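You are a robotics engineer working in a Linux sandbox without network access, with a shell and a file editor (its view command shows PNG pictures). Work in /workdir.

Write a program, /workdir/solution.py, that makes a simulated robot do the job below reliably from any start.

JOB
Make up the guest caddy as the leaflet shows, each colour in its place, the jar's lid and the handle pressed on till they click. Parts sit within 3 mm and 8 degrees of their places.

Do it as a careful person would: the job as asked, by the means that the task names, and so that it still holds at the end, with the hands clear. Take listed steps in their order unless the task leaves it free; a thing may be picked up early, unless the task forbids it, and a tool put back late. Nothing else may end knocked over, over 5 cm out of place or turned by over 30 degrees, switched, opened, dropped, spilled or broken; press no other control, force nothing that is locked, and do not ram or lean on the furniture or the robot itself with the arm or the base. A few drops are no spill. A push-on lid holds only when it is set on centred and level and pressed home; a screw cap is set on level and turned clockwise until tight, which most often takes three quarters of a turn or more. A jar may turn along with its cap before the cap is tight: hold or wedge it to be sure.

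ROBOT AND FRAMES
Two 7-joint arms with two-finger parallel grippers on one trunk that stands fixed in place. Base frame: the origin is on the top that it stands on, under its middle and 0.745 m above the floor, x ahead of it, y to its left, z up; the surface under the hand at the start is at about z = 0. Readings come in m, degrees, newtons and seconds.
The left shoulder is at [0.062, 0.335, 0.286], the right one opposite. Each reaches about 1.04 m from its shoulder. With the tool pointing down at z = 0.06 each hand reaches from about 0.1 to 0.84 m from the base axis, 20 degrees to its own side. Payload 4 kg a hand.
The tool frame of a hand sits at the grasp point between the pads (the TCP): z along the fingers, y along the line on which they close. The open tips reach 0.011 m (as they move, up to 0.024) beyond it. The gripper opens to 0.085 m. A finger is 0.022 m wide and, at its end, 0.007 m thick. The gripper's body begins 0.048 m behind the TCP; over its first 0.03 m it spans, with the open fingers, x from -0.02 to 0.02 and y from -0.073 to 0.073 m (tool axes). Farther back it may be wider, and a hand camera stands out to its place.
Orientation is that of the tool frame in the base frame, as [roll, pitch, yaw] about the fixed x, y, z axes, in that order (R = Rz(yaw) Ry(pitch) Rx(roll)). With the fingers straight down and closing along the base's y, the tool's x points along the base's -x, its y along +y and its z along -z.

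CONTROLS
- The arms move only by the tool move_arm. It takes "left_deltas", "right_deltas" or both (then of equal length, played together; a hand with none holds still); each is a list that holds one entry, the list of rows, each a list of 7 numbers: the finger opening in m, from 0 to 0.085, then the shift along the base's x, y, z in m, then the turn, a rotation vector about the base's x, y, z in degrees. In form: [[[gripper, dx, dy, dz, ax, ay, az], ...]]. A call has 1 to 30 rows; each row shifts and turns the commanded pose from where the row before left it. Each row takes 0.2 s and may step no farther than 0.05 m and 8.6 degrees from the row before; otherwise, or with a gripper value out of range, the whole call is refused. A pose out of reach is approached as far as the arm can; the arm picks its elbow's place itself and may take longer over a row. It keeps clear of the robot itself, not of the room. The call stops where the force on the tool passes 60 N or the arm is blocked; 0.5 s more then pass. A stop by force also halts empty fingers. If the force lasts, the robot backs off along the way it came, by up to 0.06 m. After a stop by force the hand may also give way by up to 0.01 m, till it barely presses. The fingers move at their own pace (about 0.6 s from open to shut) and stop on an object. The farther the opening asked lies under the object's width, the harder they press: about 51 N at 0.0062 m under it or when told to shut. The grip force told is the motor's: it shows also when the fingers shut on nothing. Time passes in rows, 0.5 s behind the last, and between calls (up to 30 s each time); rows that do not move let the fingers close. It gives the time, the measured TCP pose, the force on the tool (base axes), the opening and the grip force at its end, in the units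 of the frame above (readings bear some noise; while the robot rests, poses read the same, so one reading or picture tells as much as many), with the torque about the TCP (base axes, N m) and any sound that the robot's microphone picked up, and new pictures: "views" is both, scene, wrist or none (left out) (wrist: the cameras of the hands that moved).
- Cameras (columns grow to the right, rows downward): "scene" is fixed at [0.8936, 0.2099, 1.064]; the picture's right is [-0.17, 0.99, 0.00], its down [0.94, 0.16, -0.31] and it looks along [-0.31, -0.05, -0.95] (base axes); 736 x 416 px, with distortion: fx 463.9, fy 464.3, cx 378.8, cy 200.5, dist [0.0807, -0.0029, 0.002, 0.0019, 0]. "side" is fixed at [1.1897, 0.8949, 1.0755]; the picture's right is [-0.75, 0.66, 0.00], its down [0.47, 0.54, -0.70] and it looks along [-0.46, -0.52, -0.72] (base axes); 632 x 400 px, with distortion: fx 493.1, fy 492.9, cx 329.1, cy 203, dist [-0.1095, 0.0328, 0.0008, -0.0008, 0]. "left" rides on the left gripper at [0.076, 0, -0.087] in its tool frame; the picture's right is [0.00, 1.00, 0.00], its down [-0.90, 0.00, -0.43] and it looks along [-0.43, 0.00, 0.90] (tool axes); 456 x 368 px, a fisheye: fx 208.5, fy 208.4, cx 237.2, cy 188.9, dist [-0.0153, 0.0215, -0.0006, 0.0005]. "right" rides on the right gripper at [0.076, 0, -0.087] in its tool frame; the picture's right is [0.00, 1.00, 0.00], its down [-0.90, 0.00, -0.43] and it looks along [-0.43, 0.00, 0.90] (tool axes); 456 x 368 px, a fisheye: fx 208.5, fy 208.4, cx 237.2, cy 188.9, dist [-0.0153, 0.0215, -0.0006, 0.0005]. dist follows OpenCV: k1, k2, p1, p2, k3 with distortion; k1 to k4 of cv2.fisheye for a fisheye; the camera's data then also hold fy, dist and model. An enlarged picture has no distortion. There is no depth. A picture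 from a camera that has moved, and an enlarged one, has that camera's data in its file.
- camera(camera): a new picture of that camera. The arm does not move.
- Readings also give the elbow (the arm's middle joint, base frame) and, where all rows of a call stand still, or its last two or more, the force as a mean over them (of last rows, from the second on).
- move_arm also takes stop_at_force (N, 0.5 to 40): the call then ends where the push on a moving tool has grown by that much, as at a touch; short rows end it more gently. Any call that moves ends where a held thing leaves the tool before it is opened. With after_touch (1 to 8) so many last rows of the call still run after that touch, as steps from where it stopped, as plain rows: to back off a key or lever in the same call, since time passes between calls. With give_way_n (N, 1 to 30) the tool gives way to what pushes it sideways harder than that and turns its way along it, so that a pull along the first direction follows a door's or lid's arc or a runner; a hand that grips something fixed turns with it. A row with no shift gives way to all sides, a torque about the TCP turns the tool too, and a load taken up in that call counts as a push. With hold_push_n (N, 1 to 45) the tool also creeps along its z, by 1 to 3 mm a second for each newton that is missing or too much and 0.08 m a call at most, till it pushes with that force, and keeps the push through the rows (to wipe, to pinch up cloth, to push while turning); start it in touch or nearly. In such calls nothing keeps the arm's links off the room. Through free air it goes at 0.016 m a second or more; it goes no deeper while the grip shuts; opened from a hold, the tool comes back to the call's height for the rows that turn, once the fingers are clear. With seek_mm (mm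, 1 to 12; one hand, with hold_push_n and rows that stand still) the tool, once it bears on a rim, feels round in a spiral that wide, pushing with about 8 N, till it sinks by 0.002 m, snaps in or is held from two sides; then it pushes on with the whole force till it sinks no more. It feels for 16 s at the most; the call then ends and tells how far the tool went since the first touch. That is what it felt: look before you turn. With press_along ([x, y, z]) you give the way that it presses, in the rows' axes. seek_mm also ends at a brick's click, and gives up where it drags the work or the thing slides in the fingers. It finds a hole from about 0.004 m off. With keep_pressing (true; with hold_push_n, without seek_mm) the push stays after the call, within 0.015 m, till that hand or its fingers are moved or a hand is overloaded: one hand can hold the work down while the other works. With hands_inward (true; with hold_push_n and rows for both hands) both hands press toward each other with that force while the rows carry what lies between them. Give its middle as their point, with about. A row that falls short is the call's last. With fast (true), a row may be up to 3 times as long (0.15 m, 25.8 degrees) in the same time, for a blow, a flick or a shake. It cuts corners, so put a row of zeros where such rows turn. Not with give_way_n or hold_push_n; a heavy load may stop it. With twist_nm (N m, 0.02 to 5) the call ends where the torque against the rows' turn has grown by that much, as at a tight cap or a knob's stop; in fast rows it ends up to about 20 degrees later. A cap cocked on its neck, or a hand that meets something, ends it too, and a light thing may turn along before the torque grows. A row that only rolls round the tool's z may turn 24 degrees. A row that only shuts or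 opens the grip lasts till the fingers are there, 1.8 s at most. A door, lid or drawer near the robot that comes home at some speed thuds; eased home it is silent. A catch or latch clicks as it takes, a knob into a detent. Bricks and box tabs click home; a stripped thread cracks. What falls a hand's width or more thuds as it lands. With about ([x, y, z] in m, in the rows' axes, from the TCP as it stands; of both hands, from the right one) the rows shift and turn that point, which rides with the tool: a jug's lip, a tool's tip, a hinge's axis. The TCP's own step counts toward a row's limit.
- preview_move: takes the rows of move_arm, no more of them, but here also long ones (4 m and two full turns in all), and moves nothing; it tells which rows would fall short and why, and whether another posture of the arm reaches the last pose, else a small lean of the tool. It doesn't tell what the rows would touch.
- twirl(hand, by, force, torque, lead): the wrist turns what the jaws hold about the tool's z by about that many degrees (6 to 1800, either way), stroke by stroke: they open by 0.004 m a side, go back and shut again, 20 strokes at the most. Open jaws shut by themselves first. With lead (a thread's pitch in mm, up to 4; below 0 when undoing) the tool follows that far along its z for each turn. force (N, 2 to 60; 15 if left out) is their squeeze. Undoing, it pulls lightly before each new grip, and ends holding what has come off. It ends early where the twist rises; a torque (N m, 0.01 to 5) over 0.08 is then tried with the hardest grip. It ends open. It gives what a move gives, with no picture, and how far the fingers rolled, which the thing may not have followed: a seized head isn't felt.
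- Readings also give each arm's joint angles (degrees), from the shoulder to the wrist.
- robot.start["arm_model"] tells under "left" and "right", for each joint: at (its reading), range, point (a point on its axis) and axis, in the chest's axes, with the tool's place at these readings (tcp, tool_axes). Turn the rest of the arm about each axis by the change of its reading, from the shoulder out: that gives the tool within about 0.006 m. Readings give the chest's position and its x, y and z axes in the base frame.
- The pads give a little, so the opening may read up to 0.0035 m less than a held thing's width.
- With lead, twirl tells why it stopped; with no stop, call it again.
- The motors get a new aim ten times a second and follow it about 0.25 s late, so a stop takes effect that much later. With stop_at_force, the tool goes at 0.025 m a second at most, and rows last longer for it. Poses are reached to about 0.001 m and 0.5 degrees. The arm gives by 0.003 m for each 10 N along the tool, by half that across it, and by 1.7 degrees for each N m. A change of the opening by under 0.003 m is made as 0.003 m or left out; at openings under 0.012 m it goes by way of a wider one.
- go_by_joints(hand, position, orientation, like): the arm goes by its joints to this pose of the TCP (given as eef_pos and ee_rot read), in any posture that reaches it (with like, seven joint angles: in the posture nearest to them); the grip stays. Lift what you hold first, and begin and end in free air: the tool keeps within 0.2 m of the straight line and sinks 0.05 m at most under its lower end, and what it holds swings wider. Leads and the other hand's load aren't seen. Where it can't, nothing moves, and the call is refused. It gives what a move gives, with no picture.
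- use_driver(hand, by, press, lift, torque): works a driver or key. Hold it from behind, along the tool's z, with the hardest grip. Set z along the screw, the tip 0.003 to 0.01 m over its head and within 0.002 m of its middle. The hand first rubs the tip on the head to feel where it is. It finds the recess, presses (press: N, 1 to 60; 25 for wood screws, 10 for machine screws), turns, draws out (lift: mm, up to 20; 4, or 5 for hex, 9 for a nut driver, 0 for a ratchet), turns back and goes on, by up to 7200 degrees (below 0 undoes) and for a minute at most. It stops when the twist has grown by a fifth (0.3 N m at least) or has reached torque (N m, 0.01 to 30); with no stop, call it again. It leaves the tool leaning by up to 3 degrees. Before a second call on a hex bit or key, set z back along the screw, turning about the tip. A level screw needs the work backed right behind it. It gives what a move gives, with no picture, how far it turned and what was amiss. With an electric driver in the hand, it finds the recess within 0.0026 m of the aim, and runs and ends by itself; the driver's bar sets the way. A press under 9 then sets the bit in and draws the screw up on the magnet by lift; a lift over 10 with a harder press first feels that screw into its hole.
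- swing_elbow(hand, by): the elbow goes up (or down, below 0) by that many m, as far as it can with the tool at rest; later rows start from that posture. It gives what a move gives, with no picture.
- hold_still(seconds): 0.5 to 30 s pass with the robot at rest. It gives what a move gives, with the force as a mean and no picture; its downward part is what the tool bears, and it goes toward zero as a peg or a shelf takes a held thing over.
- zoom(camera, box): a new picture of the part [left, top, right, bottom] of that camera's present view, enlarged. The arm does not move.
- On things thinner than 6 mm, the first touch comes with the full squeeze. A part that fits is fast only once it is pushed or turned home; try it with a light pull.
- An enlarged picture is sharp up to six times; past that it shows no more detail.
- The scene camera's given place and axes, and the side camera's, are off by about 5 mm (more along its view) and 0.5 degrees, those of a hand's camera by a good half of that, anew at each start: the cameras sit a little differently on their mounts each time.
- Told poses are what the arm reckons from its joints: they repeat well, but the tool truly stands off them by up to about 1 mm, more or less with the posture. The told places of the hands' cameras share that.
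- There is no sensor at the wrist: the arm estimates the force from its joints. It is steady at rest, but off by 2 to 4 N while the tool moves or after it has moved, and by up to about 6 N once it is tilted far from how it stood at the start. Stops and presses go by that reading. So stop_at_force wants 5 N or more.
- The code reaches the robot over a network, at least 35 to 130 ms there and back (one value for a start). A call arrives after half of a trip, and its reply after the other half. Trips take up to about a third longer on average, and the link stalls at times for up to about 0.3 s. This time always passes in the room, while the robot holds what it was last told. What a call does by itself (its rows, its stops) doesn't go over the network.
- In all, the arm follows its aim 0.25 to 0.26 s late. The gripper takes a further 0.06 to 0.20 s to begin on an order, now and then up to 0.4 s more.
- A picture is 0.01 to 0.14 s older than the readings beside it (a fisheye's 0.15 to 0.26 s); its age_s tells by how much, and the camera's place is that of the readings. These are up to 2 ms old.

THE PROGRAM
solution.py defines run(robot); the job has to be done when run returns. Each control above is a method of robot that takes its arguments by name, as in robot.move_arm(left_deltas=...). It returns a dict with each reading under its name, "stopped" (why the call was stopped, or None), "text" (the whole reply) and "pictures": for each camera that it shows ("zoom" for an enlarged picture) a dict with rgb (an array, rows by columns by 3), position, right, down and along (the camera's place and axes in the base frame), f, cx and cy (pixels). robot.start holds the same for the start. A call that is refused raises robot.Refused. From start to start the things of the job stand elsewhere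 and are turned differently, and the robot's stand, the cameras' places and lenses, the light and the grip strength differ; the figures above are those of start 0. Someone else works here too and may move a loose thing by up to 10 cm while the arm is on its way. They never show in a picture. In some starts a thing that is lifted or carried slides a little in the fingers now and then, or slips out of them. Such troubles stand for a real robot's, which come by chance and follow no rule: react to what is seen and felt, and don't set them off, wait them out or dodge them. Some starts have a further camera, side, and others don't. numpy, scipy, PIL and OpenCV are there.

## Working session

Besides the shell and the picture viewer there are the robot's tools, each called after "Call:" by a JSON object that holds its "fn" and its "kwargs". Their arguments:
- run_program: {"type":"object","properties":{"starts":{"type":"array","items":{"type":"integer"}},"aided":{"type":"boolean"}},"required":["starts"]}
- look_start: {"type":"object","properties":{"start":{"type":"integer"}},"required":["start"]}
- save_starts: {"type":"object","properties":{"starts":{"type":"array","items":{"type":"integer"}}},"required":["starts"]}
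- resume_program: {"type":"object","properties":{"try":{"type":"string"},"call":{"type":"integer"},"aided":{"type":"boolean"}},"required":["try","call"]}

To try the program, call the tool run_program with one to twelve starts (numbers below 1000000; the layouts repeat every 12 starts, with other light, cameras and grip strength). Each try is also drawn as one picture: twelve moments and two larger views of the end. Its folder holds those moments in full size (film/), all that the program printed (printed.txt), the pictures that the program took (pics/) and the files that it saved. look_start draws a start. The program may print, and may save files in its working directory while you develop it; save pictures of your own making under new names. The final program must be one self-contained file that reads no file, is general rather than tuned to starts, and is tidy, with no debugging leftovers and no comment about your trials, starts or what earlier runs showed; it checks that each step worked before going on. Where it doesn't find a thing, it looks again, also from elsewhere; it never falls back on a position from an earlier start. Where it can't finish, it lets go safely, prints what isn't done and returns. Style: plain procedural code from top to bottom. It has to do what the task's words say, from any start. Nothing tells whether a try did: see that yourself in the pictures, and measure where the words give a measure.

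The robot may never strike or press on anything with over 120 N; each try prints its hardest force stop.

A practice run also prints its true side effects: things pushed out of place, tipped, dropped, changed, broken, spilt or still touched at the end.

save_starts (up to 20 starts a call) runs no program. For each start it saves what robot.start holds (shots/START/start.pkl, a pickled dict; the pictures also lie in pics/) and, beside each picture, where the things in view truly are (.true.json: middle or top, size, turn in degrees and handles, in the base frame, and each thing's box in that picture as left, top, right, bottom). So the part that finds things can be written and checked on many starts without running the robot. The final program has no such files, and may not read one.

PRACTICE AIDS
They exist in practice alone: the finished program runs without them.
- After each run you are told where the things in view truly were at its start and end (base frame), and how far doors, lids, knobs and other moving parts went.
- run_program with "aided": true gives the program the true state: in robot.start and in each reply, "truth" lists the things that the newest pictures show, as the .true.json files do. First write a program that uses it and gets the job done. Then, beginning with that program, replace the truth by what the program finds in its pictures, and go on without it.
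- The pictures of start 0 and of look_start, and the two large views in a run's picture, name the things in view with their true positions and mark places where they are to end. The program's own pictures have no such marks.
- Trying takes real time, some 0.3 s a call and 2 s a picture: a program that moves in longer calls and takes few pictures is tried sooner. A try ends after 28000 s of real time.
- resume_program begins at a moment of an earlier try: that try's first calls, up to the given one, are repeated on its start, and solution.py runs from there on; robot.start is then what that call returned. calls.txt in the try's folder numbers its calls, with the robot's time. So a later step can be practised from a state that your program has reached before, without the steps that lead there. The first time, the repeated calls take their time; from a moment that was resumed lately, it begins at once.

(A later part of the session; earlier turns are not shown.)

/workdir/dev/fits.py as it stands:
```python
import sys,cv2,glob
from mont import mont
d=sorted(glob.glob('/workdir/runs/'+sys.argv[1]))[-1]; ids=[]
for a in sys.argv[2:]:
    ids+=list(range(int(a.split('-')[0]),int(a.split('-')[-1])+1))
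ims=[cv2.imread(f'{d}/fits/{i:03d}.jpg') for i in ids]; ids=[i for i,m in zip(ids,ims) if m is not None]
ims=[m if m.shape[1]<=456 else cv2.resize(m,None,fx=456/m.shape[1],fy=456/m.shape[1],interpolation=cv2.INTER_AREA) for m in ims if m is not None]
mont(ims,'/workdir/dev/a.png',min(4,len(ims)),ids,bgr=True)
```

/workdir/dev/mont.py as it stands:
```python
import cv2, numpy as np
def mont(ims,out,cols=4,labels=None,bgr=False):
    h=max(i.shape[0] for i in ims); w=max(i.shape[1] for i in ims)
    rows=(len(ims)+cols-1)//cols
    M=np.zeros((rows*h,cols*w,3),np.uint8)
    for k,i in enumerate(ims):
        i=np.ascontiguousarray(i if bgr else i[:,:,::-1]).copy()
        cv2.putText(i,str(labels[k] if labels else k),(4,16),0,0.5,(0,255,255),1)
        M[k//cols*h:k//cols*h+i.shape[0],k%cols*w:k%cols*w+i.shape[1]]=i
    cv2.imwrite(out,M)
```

```bash
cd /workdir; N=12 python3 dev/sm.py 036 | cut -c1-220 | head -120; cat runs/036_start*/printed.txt
```

```text
036_start37 placed 19 max [1.2 1.4 2.5] snaps [34, 11] END real 2558 
  <> [11] at right 1.0996 [43.8, 56.5, -18.6, 35.3, 15.3, 89.5, 131.7]
  <> [15] at right 0.8 [42.5, 55.6, -3.7, 35.6, 3.2, 89.1, 46.4]
  <> [19] at right 0.6 [55.8, 55.1, 12.5, 36.5, -10.1, 89.0, -42.3]
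  <> [23] at right 0.5 [54.3, 56.4, 26.9, 35.5, -22.0, 91.3, -128.4]
  <> [25] trued right [0.61 2.02 -6.12] [-0.28 -0.04 -0.19] 1.224 [np.float64(0.96), np.float64(0.97), np.float64(0.95), np.float64(0.96)]
  <> [28] at right 0.6 [-26.5, 14.0, 18.4, 81.0, -4.4, 85.1, 94.8]
  <> [30] at left 0.22 [6.9, 31.9, -5.6, 81.4, 3.0, 66.7, -139.3]
  <> [35] at left 0.3279 [7.7, 31.9, -22.5, 84.2, 12.9, 66.5, -57.5]
  <> [39] at left 0.5007 [-10.1, 29.2, -24.6, 89.3, 13.2, 64.3, 36.5]
  <> [45] at left 0.7575 [8.5, 36.0, -15.6, 75.4, 9.9, 69.9, 130.7]
  <> [47] trued left [-1.63 -2.01 5.33] [0.13 -0.14 -0.03] 1.0669 [np.float64(0.95), np.float64(0.89), np.float64(0.9), np.float64(0.93)]
  <> [52] at left 0.8 [-9.2, 16.4, 42.7, 81.0, -10.8, 86.7, -78.3]
036_start38 placed 19 max [1.5 1.6 3.8] snaps [31, 22] END real 2732 
  <> [10] at right 0.41 [34.2, 50.5, -16.7, 47.7, 12.6, 83.2, 130.9]
  <> [14] at right 0.4592 [41.9, 27.7, 2.8, 88.4, -1.5, 63.6, 49.5]
  <> [18] at right 0.305 [56.8, 42.2, 23.8, 64.6, -15.8, 76.3, -36.5]
  <> [23] at right 0.3982 [63.4, 35.4, 32.2, 79.6, -19.5, 70.4, -120.9]
  <> [25] trued right [0.28 0.09 -1.41] [-0.16 -0.04 0.07] 0.3201 [np.float64(0.92), np.float64(0.91), np.float64(0.88), np.float64(0.9)]
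  <> [27] at right 0.7 [-22.2, 14.6, 24.7, 80.7, -6.3, 85.9, 96.5]
  <> [29] at left 0.6 [20.9, 35.6, -19.4, 77.2, 12.2, 69.5, -146.3]
  <> [34] at left 0.3891 [23.0, 30.0, -31.6, 90.1, 16.8, 64.9, -61.7]
  <> [38] at left 0.601 [11.9, 30.7, -23.6, 86.6, 13.0, 65.5, 37.0]
  <> [44] at left 0.4075 [28.7, 32.7, -16.3, 81.4, 9.5, 67.2, 130.3]
  <> [46] trued left [-0.06 -0.63 1.82] [0.04 0. -0.16] 0.3646 [np.float64(0.88), np.float64(0.85), np.float64(0.89), np.float64(0.87)]
  <> [50] at left 0.4 [-1.6, 19.0, 55.8, 81.0, -15.6, 88.3, -73.4]
036_start39 placed 19 max [1.4 1.4 1.9] snaps [0, 24] END real 2330 
  <> [10] at right 0.4009 [44.7, 56.6, -17.1, 34.8, 13.9, 89.9, 132.1]
  <> [14] at right 0.8706 [42.9, 55.4, -2.2, 35.6, 1.8, 88.9, 46.6]
  <> [18] at right 0.5847 [55.3, 55.1, 11.5, 36.4, -9.2, 88.9, -42.6]
  <> [22] at right 0.746 [54.5, 56.5, 28.2, 35.8, -23.0, 91.3, -128.0]
  <> [24] trued right [-1.39 -0.73 3.22] [0.14 -0.04 -0.07] 0.6449 [np.float64(0.96), np.float64(0.97), np.float64(0.94), np.float64(0.96)]
  <> [27] at right 0.5 [-26.8, 14.6, 18.2, 80.2, -4.4, 85.9, 94.4]
  <> [29] at left 0.5268 [6.3, 32.4, -6.6, 80.7, 3.7, 67.3, -139.4]
  <> [34] at left 0.4122 [9.8, 32.2, -19.0, 82.9, 10.9, 66.7, -55.5]
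  <> [38] at left 0.294 [-7.6, 28.8, -21.2, 89.3, 10.8, 64.2, 38.5]
  <> [44] at left 0.9274 [8.4, 35.3, -15.5, 76.7, 9.4, 69.4, 130.7]
  <> [46] trued left [-5.07 -2.02 -5.16] [0.19 -0.08 -0.31] 1.032 [np.float64(0.87), np.float64(0.9), np.float64(0.87), np.float64(0.95)]
  <> [51] at left 0.7 [-8.9, 16.4, 43.4, 81.1, -11.1, 86.7, -78.2]
036_start40 placed 19 max [1.4 1.3 2.4] snaps [9, 16] END real 2451 
  <> [11] at right 0.392 [39.9, 58.9, -34.2, 34.0, 28.8, 92.1, 127.0]
  <> [15] at right 0.8 [38.0, 56.6, -19.1, 35.0, 16.0, 89.7, 41.6]
  <> [19] at right 0.3459 [51.0, 55.5, -4.5, 35.6, 3.9, 89.0, -47.8]
  <> [23] at right 1.0 [50.1, 55.6, 11.3, 35.5, -9.5, 89.6, -132.6]
  <> [25] trued right [2.47 -1.5 2.67] [0.2 0.11 -0.15] 0.5349 [np.float64(0.97), np.float64(0.99), np.float64(0.96), np.float64(0.96)]
  <> [28] at right 1.2 [-41.9, 14.4, -2.1, 79.8, 0.5, 85.7, 89.9]
  <> [30] at left 0.6 [7.7, 32.3, -5.0, 81.0, 3.4, 67.1, -139.9]
  <> [34] at left 0.8396 [2.2, 33.8, -31.5, 83.6, 18.3, 67.8, -61.5]
  <> [38] at left 0.9152 [-8.4, 28.9, -21.6, 89.2, 11.5, 64.3, 37.9]
  <> [44] at left 0.3916 [7.6, 36.5, -17.0, 74.9, 10.7, 70.2, 130.3]
  <> [46] trued left [-1.72 -0.83 2.64] [0.03 -0.16 0.13] 0.5274 [np.float64(0.96), np.float64(0.9), np.float64(0.91), np.float64(0.93)]
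  <> [51] at left 0.3 [-9.1, 16.6, 43.6, 80.9, -11.3, 87.0, -77.7]
036_start41 placed 19 max [1.3 1.8 5.1] snaps [11, 23] END real 4652 
  <> [11] at right 1.1245 [28.9, 48.9, -18.5, 51.2, 13.8, 81.7, 130.2]
  <> [15] at right 1.0298 [35.6, 28.7, 1.9, 86.7, -1.2, 64.6, 49.1]
  <> [19] at right 0.6537 [50.7, 42.4, 21.2, 63.8, -14.2, 76.3, -37.0]
  <> [24] at right 0.3589 [56.5, 35.5, 30.1, 78.7, -18.2, 70.3, -122.7]
  <> [26] trued right [0.65 -0.91 4.41] [0.28 -0.12 0.13] 0.8825 [np.float64(0.9), np.float64(0.92), np.float64(0.86), np.float64(0.91)]
  <> [28] at right 0.8 [-26.4, 14.2, 18.8, 80.8, -4.8, 85.4, 95.1]
  <> [30] at left 0.3171 [24.8, 41.5, -16.8, 65.5, 11.6, 74.5, -144.3]
  <> [35] at left 0.8561 [26.6, 36.0, -29.8, 79.4, 18.5, 69.4, -61.1]
  <> [39] at left 0.8 [17.1, 36.1, -20.4, 76.2, 12.6, 70.0, 38.4]
  <> [45] at left 0.6759 [30.7, 39.2, -15.7, 69.7, 10.3, 72.7, 130.5]
  <> [47] trued left [0.24 1.02 -4.67] [0.27 -0.02 -0.18] 0.9339 [np.float64(0.91), np.float64(0.85), np.float64(0.85), np.float64(0.86)]
  <> [52] at left 0.4 [-10.4, 16.3, 41.4, 80.9, -10.6, 86.8, -78.7]
036_start42 placed 19 max [1.4 1.1 3.1] snaps [10, 17] END real 2595 
  <> [11] at right 0.6 [32.7, 50.5, -19.3, 48.3, 14.5, 83.1, 130.1]
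  <> [15] at right 0.5 [38.3, 27.8, -1.9, 88.5, 0.9, 63.6, 47.9]
  <> [19] at right 0.9111 [55.2, 40.9, 19.7, 66.2, -13.2, 74.8, -37.9]
  <> [24] at right 0.2999 [61.7, 35.4, 28.5, 78.4, -17.2, 70.7, -123.0]
  <> [26] trued right [3.11 -1.67 1.41] [0.03 0.36 -0.08] 0.7107 [np.float64(0.95), np.float64(0.95), np.float64(0.89), np.float64(0.91)]
  <> [28] at right 0.2696 [-24.1, 14.6, 22.2, 80.6, -5.8, 85.8, 96.0]
  <> [30] at left 1.0685 [20.8, 35.5, -19.0, 77.1, 11.3, 69.7, -145.5]
  <> [35] at left 0.2134 [23.0, 30.3, -31.3, 89.5, 16.8, 65.0, -61.5]
  <> [39] at left 0.3065 [12.2, 30.6, -23.3, 86.8, 12.8, 65.3, 37.1]
  <> [44] at left 0.6 [20.7, 35.2, -30.5, 80.8, 18.3, 69.3, 123.5]
  <> [46] trued left [-1.04 -1.86 1.26] [0.16 -0.12 0.01] 0.3729 [np.float64(0.88), np.float64(0.86), np.float64(0.93), np.float64(0.88)]
  <> [50] at left 0.3 [-11.7, 16.3, 40.0, 80.7, -10.5, 87.0, -78.7]
036_start43 placed 19 max [1.4 1.4 0.9] snaps [10, 24] END real 2477 
  <> [10] at right 1.0963 [43.9, 55.9, -17.4, 36.3, 14.0, 88.8, 132.0]
  <> [14] at right 0.8977 [42.8, 55.7, -2.4, 35.1, 1.9, 89.5, 46.8]
  <> [18] at right 0.5 [55.1, 55.2, 11.3, 36.3, -9.1, 89.0, -42.7]
  <> [22] at right 0.6695 [54.4, 56.4, 27.7, 35.9, -22.8, 91.1, -127.9]
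  <> [24] trued right [-2.94 -0.94 -3.12] [-0.03 -0.04 -0.06] 0.6241 [np.float64(0.97), np.float64(0.97), np.float64(0.94), np.float64(0.96)]
  <> [27] at right 1.0 [-26.7, 14.5, 18.0, 80.3, -4.2, 85.9, 94.6]
  <> [29] at left 0.8 [6.5, 32.6, -6.7, 80.6, 4.0, 67.6, -140.0]
  <> [34] at left 0.45 [7.0, 31.7, -23.5, 84.9, 13.2, 66.0, -57.9]
  <> [38] at left 0.6295 [-9.0, 28.5, -21.9, 89.8, 11.5, 63.9, 38.3]
  <> [43] at left 0.3876 [2.5, 38.0, -26.4, 74.6, 16.9, 71.1, 125.4]
  <> [45] trued left [1.16 0.09 1.07] [-0.04 -0.06 0.09] 0.2311 [np.float64(0.9), np.float64(0.89), np.float64(0.92), np.float64(0.92)]
  <> [49] at left 0.4 [-6.0, 17.1, 47.9, 81.3, -12.4, 86.9, -76.7]
036_start44 placed 19 max [1.2 2.6 2.2] snaps [9, 23] END real 2528 
  <> [10] at right 0.4 [44.0, 56.3, -16.6, 35.5, 13.5, 89.4, 132.3]
  <> [14] at right 0.5844 [42.9, 55.3, -1.7, 35.7, 1.5, 88.8, 46.9]
  <> [18] at right 0.9 [54.9, 55.4, 11.7, 35.8, -9.7, 89.5, -42.4]
  <> [22] at right 0.7112 [53.9, 56.0, 26.1, 36.4, -21.6, 90.6, -128.0]
  <> [24] trued right [-2.66 -0.25 -3.12] [0.08 -0.08 -0.08] 0.6234 [np.float64(0.94), np.float64(0.93), np.float64(0.92), np.float64(0.93)]
  <> [27] at right 1.2 [-26.2, 14.2, 18.9, 80.8, -4.7, 85.4, 94.4]
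  <> [29] at left 0.5044 [6.0, 32.3, -7.2, 80.9, 4.1, 66.9, -139.8]
  <> [34] at left 0.9694 [8.0, 32.1, -22.2, 83.8, 13.0, 66.7, -57.4]
  <> [38] at left 0.5112 [-10.4, 29.6, -24.6, 88.6, 12.8, 64.8, 37.2]
  <> [44] at left 0.3726 [8.4, 36.3, -15.7, 75.1, 9.9, 69.9, 130.6]
  <> [46] trued left [-0.92 0.63 -1.32] [-0.06 -0.18 -0.14] 0.3526 [np.float64(0.97), np.float64(0.91), np.float64(0.87), np.float64(0.93)]
  <> [51] at left 0.4226 [-9.5, 16.7, 42.8, 80.7, -11.0, 87.1, -78.0]
036_start45 placed 19 max [1.2 1.1 3. ] snaps [9, 15] END real 3431 
  <> [11] at right 0.3186 [42.9, 57.0, -21.7, 34.9, 17.7, 90.1, 130.6]
  <> [15] at right 0.7 [41.9, 55.6, -6.5, 35.6, 5.6, 88.9, 45.2]
  <> [19] at right 0.7 [54.0, 55.1, 7.2, 36.1, -6.1, 88.9, -43.8]
  <> [23] at right 0.4 [53.3, 55.7, 24.4, 36.5, -20.1, 90.1, -128.6]
  <> [25] trued right [-2.45 0.21 1.79] [-0.31 0.09 -0.08] 0.6227 [np.float64(0.96), np.float64(0.97), np.float64(0.95), np.float64(0.96)]
  <> [28] at right 0.5 [-29.1, 14.4, 15.2, 80.5, -3.7, 85.6, 93.9]
  <> [30] at left 0.8796 [6.9, 32.3, -5.7, 80.9, 3.3, 67.1, -139.3]
  <> [35] at left 0.9132 [7.6, 31.5, -22.6, 85.0, 12.7, 66.1, -57.8]
  <> [39] at left 0.3 [-10.2, 29.4, -23.7, 88.8, 12.5, 64.7, 37.2]
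  <> [45] at left 0.1725 [8.0, 36.9, -16.3, 74.1, 10.2, 70.6, 130.3]
  <> [47] trued left [0.1 0.54 6.02] [0.03 0.05 0.16] 1.2031 [np.float64(0.93), np.float64(0.87), np.float64(0.88), np.float64(0.91)]
  <> [52] at left 0.8 [-7.3, 17.1, 46.1, 81.0, -12.0, 87.2, -77.2]
036_start46 placed 19 max [0.9 0.9 3. ] snaps [9, 23] END real 2424 
  <> [10] at right 0.5393 [40.6, 57.8, -30.4, 35.3, 25.0, 90.6, 127.9]
  <> [14] at right 0.3011 [39.3, 56.5, -15.0, 34.6, 12.3, 89.9, 42.8]
```

View /workdir/runs/036_start41/film.png

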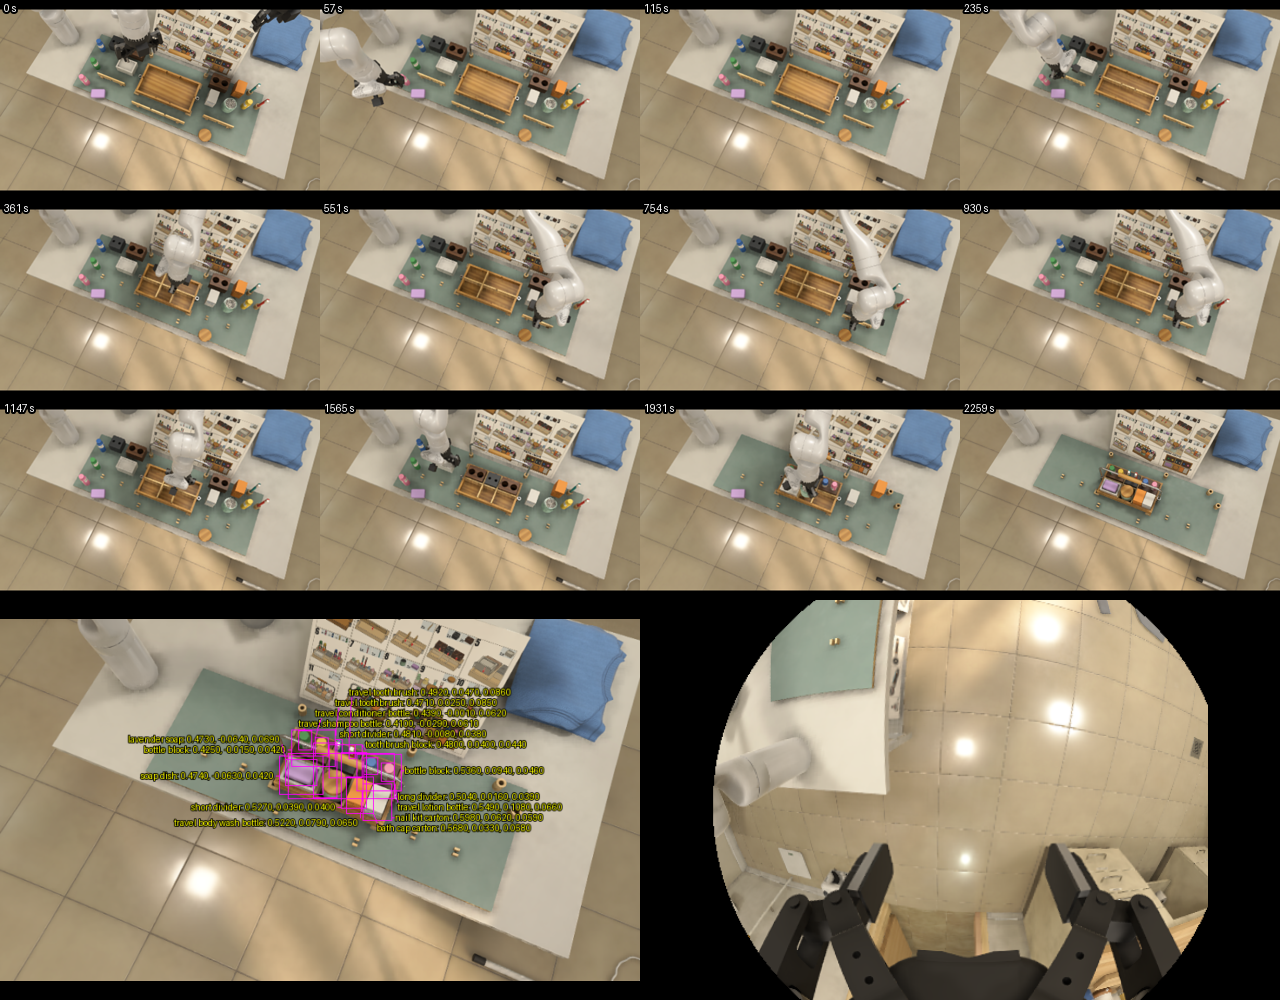

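```bash
cd /workdir; cat dev/sm.py; sed -n '/STEP right short/,/STEP left bottle/p' runs/036_start41/log.txt | grep -v "  at \|search\|mould\|doubted" | cut -c1-170 | head -150
```

```text
import sys,re,glob,os,numpy as np
def nums(l): return np.array([float(x) for x in re.findall(r'-?\d+\.?\d*(?:e-?\d+)?',l[l.rfind('['):])])
for pat in sys.argv[1:]:
  for d in sorted(glob.glob('/workdir/runs/'+pat+'*'),key=lambda s:(s.split('_start')[0],int(s.split('start')[-1]))):
    try: L=open(d+'/log.txt').read().split('\n')
    except Exception: continue
    out=[];step='';places=[];last=0;lastp='';snaps=[];end=''
    for l in L:
        l=re.sub(r'\s+',' ',l).replace('[ ','['); t=l.split(' ',1)[-1]; show=False
        if t.startswith('STEP'): step=t[5:].split(' t ')[0]; lastp=''
        elif t.startswith('plan'):
            p='place' if ' place ' in t else 'rest'; show=(lastp and (lastp,p)!=('rest','place')) or 'offer' in t or 'over' in t or step not in t; lastp=p
        elif t.startswith('fit'):
            w=t.split(); s=float(t[:t.find('[')].split()[-1]); v=nums(t)
            if w[2] in('true_hand_camera','see_tray'): show=s<.65
            elif w[2]=='grip': show=s<.72 or np.abs(v[:3]).max()>4.5 or np.abs(v[3:5]).max()>2
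            elif w[2]=='look_round': show=False
            else: show=s<.7 or np.abs(v[:3]).max()>2 or np.abs(v[3:]).max()>2
        elif t.startswith('PLACE'):
            v=nums(t[:t.find(']')+1]); show=np.abs(v[:2]).max()>2 or abs(v[2])>2; places.append(v[:3])
        elif t.startswith('put'): show='off' in t and not(-2.2<float(t.split('short ')[-1].split()[0])<2.6)
        elif t.startswith('press'): last=nums(t[:t.find(']')+1])[2]
        elif t.startswith('!'):
            show='touch' not in t and 'snap' not in t
            if 'snap' in t: snaps.append(round(last))
        elif t.startswith('found'): show='False' in t or float(t[:t.find('[')].split()[-1])<.75
        elif t.startswith('grip'): show='carton' in step and not 1.5<float(t.split()[-1])<7
        elif t.startswith('search'): show=False
        elif t.startswith('END'): end=t
        elif t.strip(): show=True
        if show: out.append(f'  <{step[:14]}> '+l[:170])
    P=np.array(places) if places else np.zeros((1,3))
    print(d.split('/')[-1],'placed',len(places),'max',np.abs(P).max(0).round(1),'snaps',snaps,end,open(d+'/printed.txt').read().strip()[:200]); 
    if out: print('\n'.join(out[:int(os.environ.get('N',14))]))
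[151] STEP right short divider t 278.9 real 644
[151] plan right short divider place left 0.006 0.019 13.504
[161]    fit 22 grip short divider 1.0 [ 0.05 -0.38 -0.8   0.21  0.36 -0.18]
[169] grip 6.0 40.5
[174]    fit 23 measure_in_hand short divider 1.0 [-0.05  0.46 -0.07  0.09 -0.31 -0.03]
[175]    fit 24 measure_hosts tray 0.91 [-0.35 -0.53 -0.93  0.01 -0.03 -0.02]
[181]   ! move_arm ['stopped in row 19 (left hand): touch']
[181] put right short divider short 0.2138 slide 0.0 off [ 0.38  0.13  0.21  0.02  0.33 -0.08] [0.1, 1.8, 0.3]
[189]    fit 25 look_after short divider 0.91 [-0.07  0.62 -0.09  0.11 -0.07  0.16]
[189]    fit 26 look_after short divider 0.91 [-0.04 -0.29  2.79  1.05 -0.3   0.1 ]
[189]    fit 27 look_after short divider 0.91 [-0.09  0.76  0.19  0.08 -0.07  0.16]
[189]    fit 28 look_after short divider 0.91 [-0.1   1.14 -0.14  0.43 -0.22  0.15]
[189]    fit 29 look_after short divider 0.57 [-0.06 -0.98 -1.15  0.19 -0.06  0.1 ]
[189]    fit 30 look_after short divider 0.9 [  0.03   1.38 -11.62   4.61  -0.34   0.05]
[193] press [0.9 0.2 0.7] [-0.5   0.14 -3.75  0.07  0.21 -0.2 ] 0
[194] press [1.  0.6 2.1] [-0.   -0.36 -3.75 -0.07  0.07 -0.2 ] 0
[195] press [1. 0. 8.] [-0.   -0.26 -3.85 -0.14 -0.14 -0.2 ] 0
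[196] press [-0.1  0.7 11.5] [-0.   -0.26 -3.85 -0.21 -0.21 -0.2 ] 0
[197] press [ 0.  -0.5 13.9] [-0.   -0.16 -3.85 -0.35 -0.35 -0.2 ] 0
[198] press [ 0.5 -0.5 16.6] [-0.1  -0.16 -3.85 -0.42 -0.42 -0.2 ] 0
[199] press [ 1.  -0.5 19.2] [-0.2  -0.16 -3.85 -0.49 -0.64 -0.2 ] 0
[200] press [-0.2  0.3 22.8] [-0.2  -0.16 -3.85 -0.49 -0.64 -0.2 ] 0
[201] press [-0.7 -0.4 26.7] [-0.2  -0.06 -3.85 -0.64 -0.78 -0.2 ] 0
[202] press [-2.1  0.4 30.2] [-0.2   0.04 -3.85 -0.64 -0.78 -0.2 ] 0
[202] felt proud -0.042
[207]    fit 31 look_after short divider 0.87 [ 0.15  0.15  0.14  0.05 -0.03  0.04]
[207]    fit 32 look_after short divider 0.93 [ 0.2   1.98  0.58  3.34 -0.17 -0.1 ]
[207]    fit 33 look_after short divider 0.88 [ 0.1   1.65  1.05 -0.18 -0.02  0.04]
[207]    fit 34 look_after short divider 0.93 [ 0.21  2.05  4.71  3.35 -0.18 -0.11]
[207]    fit 35 look_after short divider 0.38 [ 0.07 -0.16 -0.07 -0.02 -0.03  0.05]
[207]    fit 36 look_after short divider 0.86 [  0.19   0.17 -11.12   0.48  -0.1   -0.01]
[207] plan right short divider place left 0.006 0.019 15.6319
[215]    fit 37 grip short divider 0.98 [ 3.62  0.8   0.44 -0.12  0.21  0.08]
[220] grip 6.8 40.8
[224]    fit 38 measure_in_hand short divider 0.92 [-0.42  0.29  0.97  0.05  0.09 -0.05]
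[225]    fit 39 measure_hosts tray 0.72 [ 0.25  4.21 -0.6   0.04 -0.   -0.03]
[231]   ! move_arm ['stopped in row 8 (left hand): touch']
[231] put right short divider short 33.2793 slide 0.0 off [-0.05 -0.2  33.28  0.19  0.04  0.07] [1.3, 0.6, 0.0]
[234]    fit 40 measure_in_hand short divider 0.97 [-0.21  0.33 -0.14  0.08 -0.72 -0.03]
[235]    fit 41 measure_hosts tray 0.86 [-0.19  1.07  0.75 -0.01 -0.01 -0.01]
[241]   ! move_arm ['stopped in row 6 (left hand): touch']
[241] put right short divider short 33.2772 slide 0.0 off [ 0.16 -0.44 33.28  0.27  0.14 -0.09] [1.4, 0.0, 1.0]
[244]    fit 42 measure_in_hand short divider 0.96 [-0.28 -0.26  0.28 -0.03 -0.39  0.01]
[245]    fit 43 measure_hosts tray 0.76 [ 0.07  1.95  1.61 -0.02 -0.03  0.02]
[251]   ! move_arm ['stopped in row 8 (left hand): touch']
[251] put right short divider short 31.6053 slide 0.0 off [-0.58 -0.29 31.61  0.07  0.23  0.07] [2.2, 1.0, 0.0]
[256]    fit 44 measure_in_hand short divider 0.87 [ 0.05 -1.06  0.55 -0.19 -0.2   0.11]
[256]    fit 45 measure_in_hand short divider 0.88 [-0.27 -1.05  1.79 -0.19 -1.48  0.1 ]
[262]   ! move_arm ['stopped in row 18 (left hand): touch']
[262] put right short divider short 2.5227 slide 0.0 off [ 0.38 -0.89  2.52  0.06 -0.18 -0.07] [1.2, 2.1, -0.2]
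[269]    fit 46 look_after short divider 0.83 [ 0.41 -0.54 -0.55 -0.04  0.3   0.04]
[269]    fit 47 look_after short divider 0.98 [-1.12 -2.08 -3.8  -0.55  0.27  0.27]
[269]    fit 48 look_after short divider 0.9 [ 0.68  0.11 -0.    0.    0.    0.01]
[269]    fit 49 look_after short divider 0.86 [-0.39 -1.22  0.15 -0.11  0.14  0.08]
[269]    fit 50 look_after short divider 0.98 [-1.13 -2.07 -1.29 -0.5   0.25  0.25]
[269]    fit 51 look_after short divider 0.91 [ 0.68  0.11 -0.    0.    0.    0.01]
[269]    fit 52 look_after short divider 0.39 [ 1.24  0.04 -1.2  -0.01  0.16 -0.05]
[269]    fit 53 look_after short divider 0.98 [ -1.01  -2.07 -16.92  -0.59   0.31   0.29]
[269]    fit 54 look_after short divider 0.91 [ 0.56  0.07 -0.    0.    0.    0.  ]
[269] plan right short divider place left 0.006 0.019 14.0838
[277]    fit 55 grip short divider 1.0 [-0.17 -0.99 -0.88  0.24  0.39 -0.2 ]
[277]    fit 56 grip short divider 0.97 [-0.   -0.1   0.   -0.   -0.   -0.01]
[282] grip 6.0 40.4
[287]    fit 57 measure_in_hand short divider 0.99 [ 0.02  0.49  0.25  0.08 -0.07 -0.07]
[288]    fit 58 measure_hosts tray 0.82 [-0.06  1.46  0.65  0.   -0.03  0.05]
[294]   ! move_arm ['stopped in row 9 (left hand): touch']
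[294] put right short divider short 28.2407 slide 0.0 off [-0.32  0.64 28.24  0.23  0.56 -0.37] [2.0, 2.5, -0.4]
[297]    fit 59 measure_in_hand short divider 0.99 [ 0.19  0.    0.15  0.01 -0.12 -0.02]
[298]    fit 60 measure_hosts tray 0.85 [ 0.13  0.33  0.    0.02 -0.04  0.05]
[304]   ! move_arm ['stopped in row 9 (left hand): touch']
[304] put right short divider short 28.3894 slide 0.0 off [ 0.47  0.32 28.39  0.26  0.18  0.2 ] [1.7, 1.5, -0.2]
[307]    fit 61 measure_in_hand short divider 1.0 [ 0.04 -0.25 -0.18 -0.01 -0.3   0.  ]
[308]    fit 62 measure_hosts tray 0.85 [ 0.29 -0.12  0.09  0.01 -0.04  0.  ]
[314]   ! move_arm ['stopped in row 9 (left hand): touch']
[314] put right short divider short 28.7903 slide 0.0 off [ 0.33  0.08 28.79  0.13 -0.06  0.09] [1.4, 0.1, 1.5]
[319]    fit 63 measure_in_hand short divider 0.99 [-0.27 -0.64  0.62 -0.12  0.07 -0.02]
[325] put right short divider short -0.8435 slide 0.0 off [-0.07 -0.54 -0.84 -0.02  0.25 -0.11] [2.4, 1.6, 2.2]
[332]    fit 64 look_after short divider 0.97 [-0.91  0.56  0.    0.05 -0.03  0.03]
[332]    fit 65 look_after short divider 0.94 [ 0.37  0.16 -0.    0.    0.    0.  ]
[332]    fit 66 look_after short divider 0.99 [-1.16  0.69 -0.57 -0.06 -0.09  0.08]
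[332]    fit 67 look_after short divider 0.91 [ 0.72  0.15 -0.   -0.   -0.   -0.  ]
[332]    fit 68 look_after short divider 0.97 [-0.69  0.47 -0.42  0.04  0.02  0.02]
[332]    fit 69 look_after short divider 0.98 [-1.14  0.69 -1.44 -0.03 -0.08  0.07]
[332]    fit 70 look_after short divider 0.9 [ 0.67  0.17 -0.   -0.   -0.   -0.  ]
[332]    fit 71 look_after short divider 0.35 [ 1.16 -0.02 -1.21 -0.01  0.13  0.01]
[332]    fit 72 look_after short divider 0.99 [ -1.07   0.69 -17.09   0.01  -0.02   0.04]
[332]    fit 73 look_after short divider 0.91 [ 0.51  0.14 -0.    0.    0.    0.01]
[332] plan right short divider place left 0.006 0.019 14.0589
[340]    fit 74 grip short divider 1.0 [ 0.22 -0.18 -0.47  0.11  0.34 -0.06]
[340]    fit 75 grip short divider 1.0 [ 0.   -0.03  0.   -0.   -0.   -0.  ]
[347] grip 6.0 40.4
[352]    fit 76 measure_in_hand short divider 1.0 [-0.74  0.61  0.47  0.1   0.07 -0.04]
[353]    fit 77 measure_hosts tray 0.83 [-0.25 -0.18  0.01  0.   -0.03 -0.01]
[359]   ! move_arm ['stopped in row 10 (left hand): touch']
[359] put right short divider short 28.0154 slide 0.0 off [-0.38  0.03 28.02  0.1   0.3  -0.16] [1.9, 1.3, -0.2]
[362]    fit 78 measure_in_hand short divider 1.0 [ 0.24 -0.17  0.2  -0.02 -0.09 -0.1 ]
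[363]    fit 79 measure_hosts tray 0.88 [ 0.14  0.12 -0.17  0.02 -0.03  0.02]
[369]   ! move_arm ['stopped in row 9 (left hand): touch']
[369] put right short divider short 28.2919 slide 0.0 off [ 0.49  0.08 28.29 -0.05 -0.08  0.03] [1.6, 1.9, 1.9]
[372]    fit 80 measure_in_hand short divider 1.0 [ 0.02 -0.09 -0.19 -0.01 -0.31  0.05]
[373]    fit 81 measure_hosts tray 0.88 [ 0.03  0.08  0.2   0.01 -0.03 -0.05]
[379]   ! move_arm ['stopped in row 9 (left hand): touch']
[379] put right short divider short 28.2756 slide 0.0 off [-0.06  0.34 28.28  0.24  0.24  0.03] [0.9, 0.5, -0.5]
[384]    fit 82 measure_in_hand short divider 0.98 [ 0.05 -0.95  0.42 -0.18 -0.14  0.04]
[390] put right short divider short -0.9159 slide 0.0 off [ 0.11 -0.29 -0.92  0.14  0.28 -0.14] [3.0, 0.6, -0.8]
[397]    fit 83 look_after short divider 0.95 [-0.83  0.83  0.07  0.11 -0.05  0.09]
[397]    fit 84 look_after short divider 0.96 [ 0.27  0.24 -0.    0.    0.    0.04]
[397]    fit 85 look_after short divider 0.98 [-1.01  1.03 -0.36  0.01 -0.15  0.16]
[397]    fit 86 look_after short divider 0.92 [ 0.55  0.17 -0.    0.    0.    0.02]
[397]    fit 87 look_after short divider 0.91 [-0.64  0.74 -0.32  0.1  -0.01  0.09]
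[397]    fit 88 look_after short divider 0.97 [-1.    1.01 -1.24  0.02 -0.16  0.15]
[397]    fit 89 look_after short divider 0.91 [ 0.55  0.19 -0.    0.    0.    0.01]
[397]    fit 90 look_after short divider 0.36 [ 1.11 -0.16 -1.18 -0.01  0.1   0.07]
[397]    fit 91 look_after short divider 0.97 [ -0.97   1.02 -16.88   0.01  -0.06   0.15]
[397]    fit 92 look_after short divider 0.92 [ 0.38  0.16 -0.    0.    0.    0.01]
[397] plan right short divider place left 0.006 0.019 14.0887
[405]    fit 93 grip short divider 1.0 [ 0.   -0.74 -0.51  0.14  0.52 -0.  ]
[405]    fit 94 grip short divider 1.0 [ 0.    0.01 -0.   -0.   -0.   -0.  ]
[413] grip 6.0 40.6
[418]    fit 95 measure_in_hand short divider 0.99 [-0.79  0.39  0.39  0.06  0.   -0.02]
[419]    fit 96 measure_hosts tray 0.86 [-0.22 -0.4  -0.1   0.02 -0.03  0.06]
[424]   ! move_arm ['stopped in row 9 (left hand): touch']
[424] put right short divider short 27.1296 slide 0.0 off [-0.71 -0.77 27.13  0.02  0.07  0.1 ] [1.2, 1.2, -0.2]
[427]    fit 97 measure_in_hand short divider 0.99 [ 0.36 -0.09  0.14  0.01 -0.16 -0.09]
[428]    fit 98 measure_hosts tray 0.86 [ 0.02  0.31  0.02  0.01 -0.02  0.  ]
[434]   ! move_arm ['stopped in row 10 (left hand): touch']
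[434] put right short divider short 28.271 slide 0.0 off [-0.07  0.5  28.27  0.14  0.34  0.18] [2.7, 2.1, -1.9]
[437]    fit 99 measure_in_hand short divider 1.0 [-0.25  0.11  0.11  0.02 -0.08 -0.01]
[438]    fit 100 measure_hosts tray 0.87 [ 0.05 -0.02  0.11  0.01 -0.02 -0.  ]
[444]   ! move_arm ['stopped in row 9 (left hand): touch']
[444] put right short divider short 28.3441 slide 0.0 off [ 0.18  0.02 28.34  0.01 -0.09  0.2 ] [0.6, 0.9, -0.9]
[449]    fit 101 measure_in_hand short divider 1.0 [ 0.53 -0.65  0.45 -0.09 -0.12 -0.03]
[455]   ! move_arm ['stopped in row 17 (left hand): touch']
[455] put right short divider short 3.4669 slide 0.0 off [ 0.23 -0.64  3.47  0.06  0.08 -0.03] [2.2, 0.8, -0.4]
[462]    fit 102 look_after short divider 0.85 [ 0.86 -0.16 -1.4  -0.02  0.33  0.08]
[462]    fit 103 look_after short divider 0.96 [-0.67  1.15 -4.84 -0.15  0.25  0.09]
[462]    fit 104 look_after short divider 0.92 [ 0.65  0.13 -0.    0.    0.    0.  ]
[462]    fit 105 look_after short divider 0.94 [-0.25  0.83 -0.46  0.06  0.13  0.  ]
[462]    fit 106 look_after short divider 0.97 [-0.65  1.16 -1.26 -0.13  0.21  0.07]
[462]    fit 107 look_after short divider 0.92 [ 0.65  0.13 -0.    0.    0.    0.01]
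[462]    fit 108 look_after short divider 0.42 [ 1.22 -0.18 -1.44 -0.05  0.3   0.  ]
[462]    fit 109 look_after short divider 0.97 [ -0.64   1.14 -16.9   -0.12   0.31   0.08]
[462]    fit 110 look_after short divider 0.92 [ 0.48  0.09 -0.    0.    0.    0.01]
[462] plan right short divider place left 0.006 0.019 14.1343
[470]    fit 111 grip short divider 1.0 [-0.2  -0.16 -0.22  0.08  0.63  0.03]
[470]    fit 112 grip short divider 0.99 [ 0.01 -0.02 -0.   -0.   -0.   -0.  ]
[475] grip 6.0 40.3
[480]    fit 113 measure_in_hand short divider 1.0 [-0.7   0.33  0.42  0.04  0.12 -0.08]
[481]    fit 114 measure_hosts tray 0.84 [-0.13  0.   -0.03  0.02 -0.02  0.01]
[487]   ! move_arm ['stopped in row 10 (left hand): touch']
```

```bash
cd /workdir/dev; sed -i "s/        elif t.startswith('search'): show=False/        elif t.startswith(('search','at ','trued','felt','mould','dump')) or t.startswith('over') and 'True' in t: show=False/; s/elif w\[2\]=='look_round': show=False/elif w[2]=='look_round' or w[2]=='look_after' and 'divider' in t or w[2]=='grip' and 'x'=='y': show=False/" sm.py; python3 fits.py 036_start41 25 26 31 32 37 38 39 43; N=14 python3 sm.py 036 | cut -c1-150 | awk '/start41/{s=1} /start42/{s=0} !s'
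```

```text
036_start37 placed 19 max [1.2 1.4 2.5] snaps [34, 11] END real 2558 
  <long divider> [84] doubted right bottle block 0.8401 [-0.18 -0.17 -0.33 0.35 -0. -0.18]
  <toothbrush blo> [254] find_again toothbrush block 1.0215 [-1.49 -351.92 0.76 -0.22 0.58 47.58]
  <toothbrush blo> [254] plan toothbrush block rest right 0.058 0.071 13.3339
  <handle> [782] put handle short 3.2906 slide 0.0 off [0.39 -0.53 3.29 0.03 -0.21 0.02] [0.4, 0.2, 0.8]
  <handle> [798] PLACE handle True [0.02 -0.44 2.48] in tray [0.02 -0.45 10.48]
036_start38 placed 19 max [1.5 1.6 3.8] snaps [31, 22] END real 2732 
  <left short div> [111] fit 12 recess_match ? 0.35 [0.01 -0.09 -0.01 0. 0. 0. ]
  <left short div> [112] doubted soap dish 0.9846 [21.69 -22.54 0.42 -0.18 -0.21 0.13]
  <left short div> [113] plan left short divider place right 0.006 0.012 7.8977
  <left short div> [137] put left short divider short 22.2757 slide 0.0 off [0.14 0.7 22.28 0.06 0.03 -0.02] [-1.7, 0.4, 0.1]
  <left short div> [147] put left short divider short 22.8246 slide 0.0 off [0.01 0.71 22.82 0.19 0.21 0.13] [-1.9, 2.2, 1.4]
  <right short di> [218] PLACE right short divider True [1.53 0.19 3.78] in tray [0.94 34.21 9.78]
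  <toothbrush blo> [297] ! move_arm ['stopped in row 10 (left hand): the held thing left the tool']
  <toothbrush blo> [298] LOST toothbrush block [-89.98 -219.71 30.56 -0.27 0.13 -90.24]
  <toothbrush blo> [302] find_again toothbrush block 0.9407 [-93.82 -230.41 0.81 0.99 1.13 100.27]
  <yellow bottle> [436] fit 79 measure_in_hand bottle 0.55 [0.29 -0.31 0.72 -0.82 -0.98 -0.16]
  <yellow bottle> [436] fit 80 measure_in_hand bottle 0.59 [-0.35 -0.63 -5.76 -0.88 -1.88 -0.19]
  <yellow bottle> [437] fit 81 measure_in_hand bottle 0.97 [-6.51 0.19 20.86 -0.41 -0.28 -0.13]
  <yellow bottle> [437] fit 82 measure_in_hand bottle 0.81 [-2.56 -0.43 -0.39 -0.12 -0.16 -0.13]
  <yellow bottle> [437] fit 83 measure_in_hand bottle 0.79 [-3.73 0.19 3.72 -0.25 -15.81 -0.04]
036_start39 placed 19 max [1.4 1.4 1.9] snaps [0, 24] END real 2330 
  <white carton> [695] fit 128 look_over soap 0.88 [-0.36 -3.08 3.55 -0.79 -0.81 -0.14]
036_start40 placed 19 max [1.4 1.3 2.4] snaps [9, 16] END real 2451 
  <right short di> [165] put right short divider short 12.9984 slide 0.0 off [0.34 0.35 13. -0.08 -0.46 -0.1 ] [0.3, 2.6, 2.9]
  <white carton> [772] fit 139 look_over soap 0.81 [2.32 -2.21 6.56 -3.49 -2.23 -0.3 ]
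  <handle> [800] put handle short 2.9714 slide 0.0 off [0.27 -0.3 2.97 -0.01 -0.05 0.21] [1.0, 3.1, -2.0]
  <handle> [817] PLACE handle True [1.02 -0.7 2.43] in tray [1.02 -0.7 10.43]
036_start42 placed 19 max [1.4 1.1 3.1] snaps [10, 17] END real 2595 
  <right short di> [181] find_again right short divider 0.9635 [0.36 32.51 5.31 -0.08 -0.08 89.86]
  <handle> [798] put handle short 3.5587 slide 0.0 off [0.44 0.34 3.56 0.12 0.21 -0.03] [1.2, 1.1, 2.4]
  <handle> [815] PLACE handle True [-0.3 0.89 3.14] in tray [-0.84 0.42 11.14]
036_start43 placed 19 max [1.4 1.4 0.9] snaps [10, 24] END real 2477 
  <right short di> [181] find_again right short divider 0.9948 [0.13 33.41 5.59 0.64 -0.24 90.13]
  <handle> [772] fit 142 measure_in_hand handle 0.91 [0. -0.26 2.5 0.25 -0.29 -0.2 ]
  <handle> [779] put handle short 3.2478 slide 0.0 off [0.42 -0.49 3.25 0.35 0.03 -0.22] [-0.1, -0.1, 2.2]
  <handle> [797] fit 146 look_after handle 0.86 [0.34 0.29 -3.18 0.48 -0.54 -0.04]
036_start44 placed 19 max [1.2 2.6 2.2] snaps [9, 23] END real 2528 
  <right short di> [157] ! move_arm ['stopped in row 6 (left hand): the held thing left the tool']
  <right short di> [157] LOST right short divider [59.29 254.41 41.1 -0.23 -0.46 -0.03]
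  <right short di> [165] find_again right short divider 1.0 [59.35 258.12 -0. -0.14 0.36 0.09]
  <right short di> [165] plan right short divider place left 0.006 0.019 14.095
  <right short di> [174] doubted jar 0.9921 [-46.74 42.11 -0.02 -0.04 -0.03 -0.1 ]
  <right short di> [175] plan right short divider place left 0.006 0.019 14.0945
  <right short di> [208] PLACE right short divider True [0.9 -2.65 -0.29] in tray [0.9 30.36 5.71]
  <jar's lid> [667] fit 133 look_after lid 0.59 [4.67 -0.02 5.91 0.25 1.45 0. ]
  <handle> [776] put handle short 2.9068 slide 0.0 off [-0.05 -0.06 2.91 0.16 0.09 -0.26] [0.0, -0.2, 0.6]
  <handle> [795] PLACE handle True [-0.51 -0.31 2.24] in tray [-0.51 -0.31 10.24]
036_start45 placed 19 max [1.2 1.1 3. ] snaps [9, 15] END real 3431 
  <left short div> [126] ! move_arm ['stopped in row 10 (left hand): the held thing left the tool']
  <left short div> [127] LOST left short divider [37.83 -181.38 74.42 -0.22 -0.36 28.3 ]
  <left short div> [146] find_again left short divider 0.9575 [50.35 -218.08 3.68 9.14 -88.26 8.73]
  <left short div> [146] plan left short divider offer right 0.034 0.047 7.7766
  <left short div> [168] ! move_arm ['stopped in row 4 (right hand): the held thing left the tool']
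  <left short div> [171] LOST left short divider [-72.07 -67.85 323.66 0.09 0.21 -90.16]
  <left short div> [195] find_again left short divider 0.9718 [45.7 -222.4 4.19 125.26 5.58 -124.67]
  <left short div> [195] plan left short divider offer right 0.034 0.047 9.6042
  <left short div> [219] fit 19 measure_in_hand short divider 0.83 [-0.38 0.19 1.7 0.04 -3.44 -0.03]
  <left short div> [219] fit 20 measure_in_hand short divider 0.87 [0.16 0.19 1.38 0.02 -4.09 -0.03]
  <left short div> [219] plan over ('rest', np.float64(14.121962945253403), array([-0. , -0.02, 0.04]))
  <left short div> [223] fit 23 look_at_offered short divider 0.98 [0.63 -1.49 -0. -0.44 -0.02 -4.22]
  <left short div> [223] fit 24 look_at_offered short divider 0.96 [0.65 -1.55 0.02 -0.48 -0.02 -4.15]
  <left short div> [223] fit 25 look_at_offered short divider 0.98 [0.61 -1.26 -0.04 -0.01 0.02 5.76]
036_start46 placed 19 max [0.9 0.9 3. ] snaps [9, 23] END real 2424 
  <long divider> [94] ! move_arm ['stopped in row 6 (left hand): the held thing left the tool']
  <long divider> [94] LOST long divider [122.54 0.07 40.51 0.03 0.6 0.08]
  <long divider> [102] find_again long divider 1.0 [121.64 0.12 0.03 -0. 0.6 0.02]
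  <long divider> [102] plan long divider place left 0.006 0.019 15.3724
  <right short di> [194] plan right short divider place left 0.006 0.019 15.7709
  <left bottle bl> [237] doubted toothbrush block 0.9432 [0.75 1.18 0.24 0.03 -0.22 0.17]
  <left bottle bl> [245] fit 49 measure_in_hand bottle block 0.52 [1.51 0.97 1.97 0.11 -0.49 -0.18]
  <left bottle bl> [245] fit 50 measure_in_hand bottle block 0.92 [-0.47 -0.78 7.42 0.02 0.08 -0.12]
  <toothbrush blo> [310] fit 62 look_after brush block 0.63 [-0.27 -0.31 0.15 -0.34 0.09 0.25]
  <soap> [571] put soap short 3.8679 slide 0.0 off [-0.45 0.3 3.87 0.17 -0.01 0.06] [0.7, -0.9, -0.3]
  <soap> [575] fit 115 look_after soap 0.87 [0.36 0.4 -2.83 0.01 -0.7 -0.16]
  <handle> [737] fit 149 measure_in_hand handle 0.91 [-0.18 -0.71 2.31 -0.22 -0.34 -0.27]
  <handle> [744] put handle short 3.3077 slide 0.0 off [0.46 -0.18 3.31 0.09 0.18 0.06] [-1.7, 0.9, 3.5]
  <handle> [766] PLACE handle True [-0.37 0.05 2.97] in tray [-0.37 0.05 10.97]
036_start47 placed 19 max [1.4 1.2 2.5] snaps [0, 18] END real 2155 
  <soap> [571] fit 103 look_after soap 0.9 [-0.5 -0.73 2.91 -0.59 -0.17 -0.22]
  <soap> [576] PLACE soap True [-0.75 -0.09 2.48] in tray [33.73 -78.38 47.46]
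  <jar's lid> [615] fit 115 look_after lid 0.56 [3.95 -0.02 5.07 0.81 0.84 0. ]
  <white carton> [674] fit 127 look_over soap 0.85 [0.36 -2.9 3.07 -1.17 -1.47 0.15]
  <handle> [697] put handle short 4.3827 slide 0.0 off [0.59 -0.11 4.38 0.31 -0.09 0.19] [-1.4, 0.8, 0.4]
  <handle> [717] fit 136 look_after handle 0.9 [0.26 0.15 -4.37 0.27 -0.64 -0.12]
036_start48 placed 19 max [1.5 1.2 3.9] snaps [0, 11] END real 2417 
  <handle> [762] put handle short 3.95 slide 0.0 off [0.05 -0.17 3.95 0.03 -0.02 -0.02] [-0.5, -0.3, 3.0]
  <handle> [777] PLACE handle True [-0.26 -0.06 3.86] in tray [-0.27 -0.06 11.86]
```

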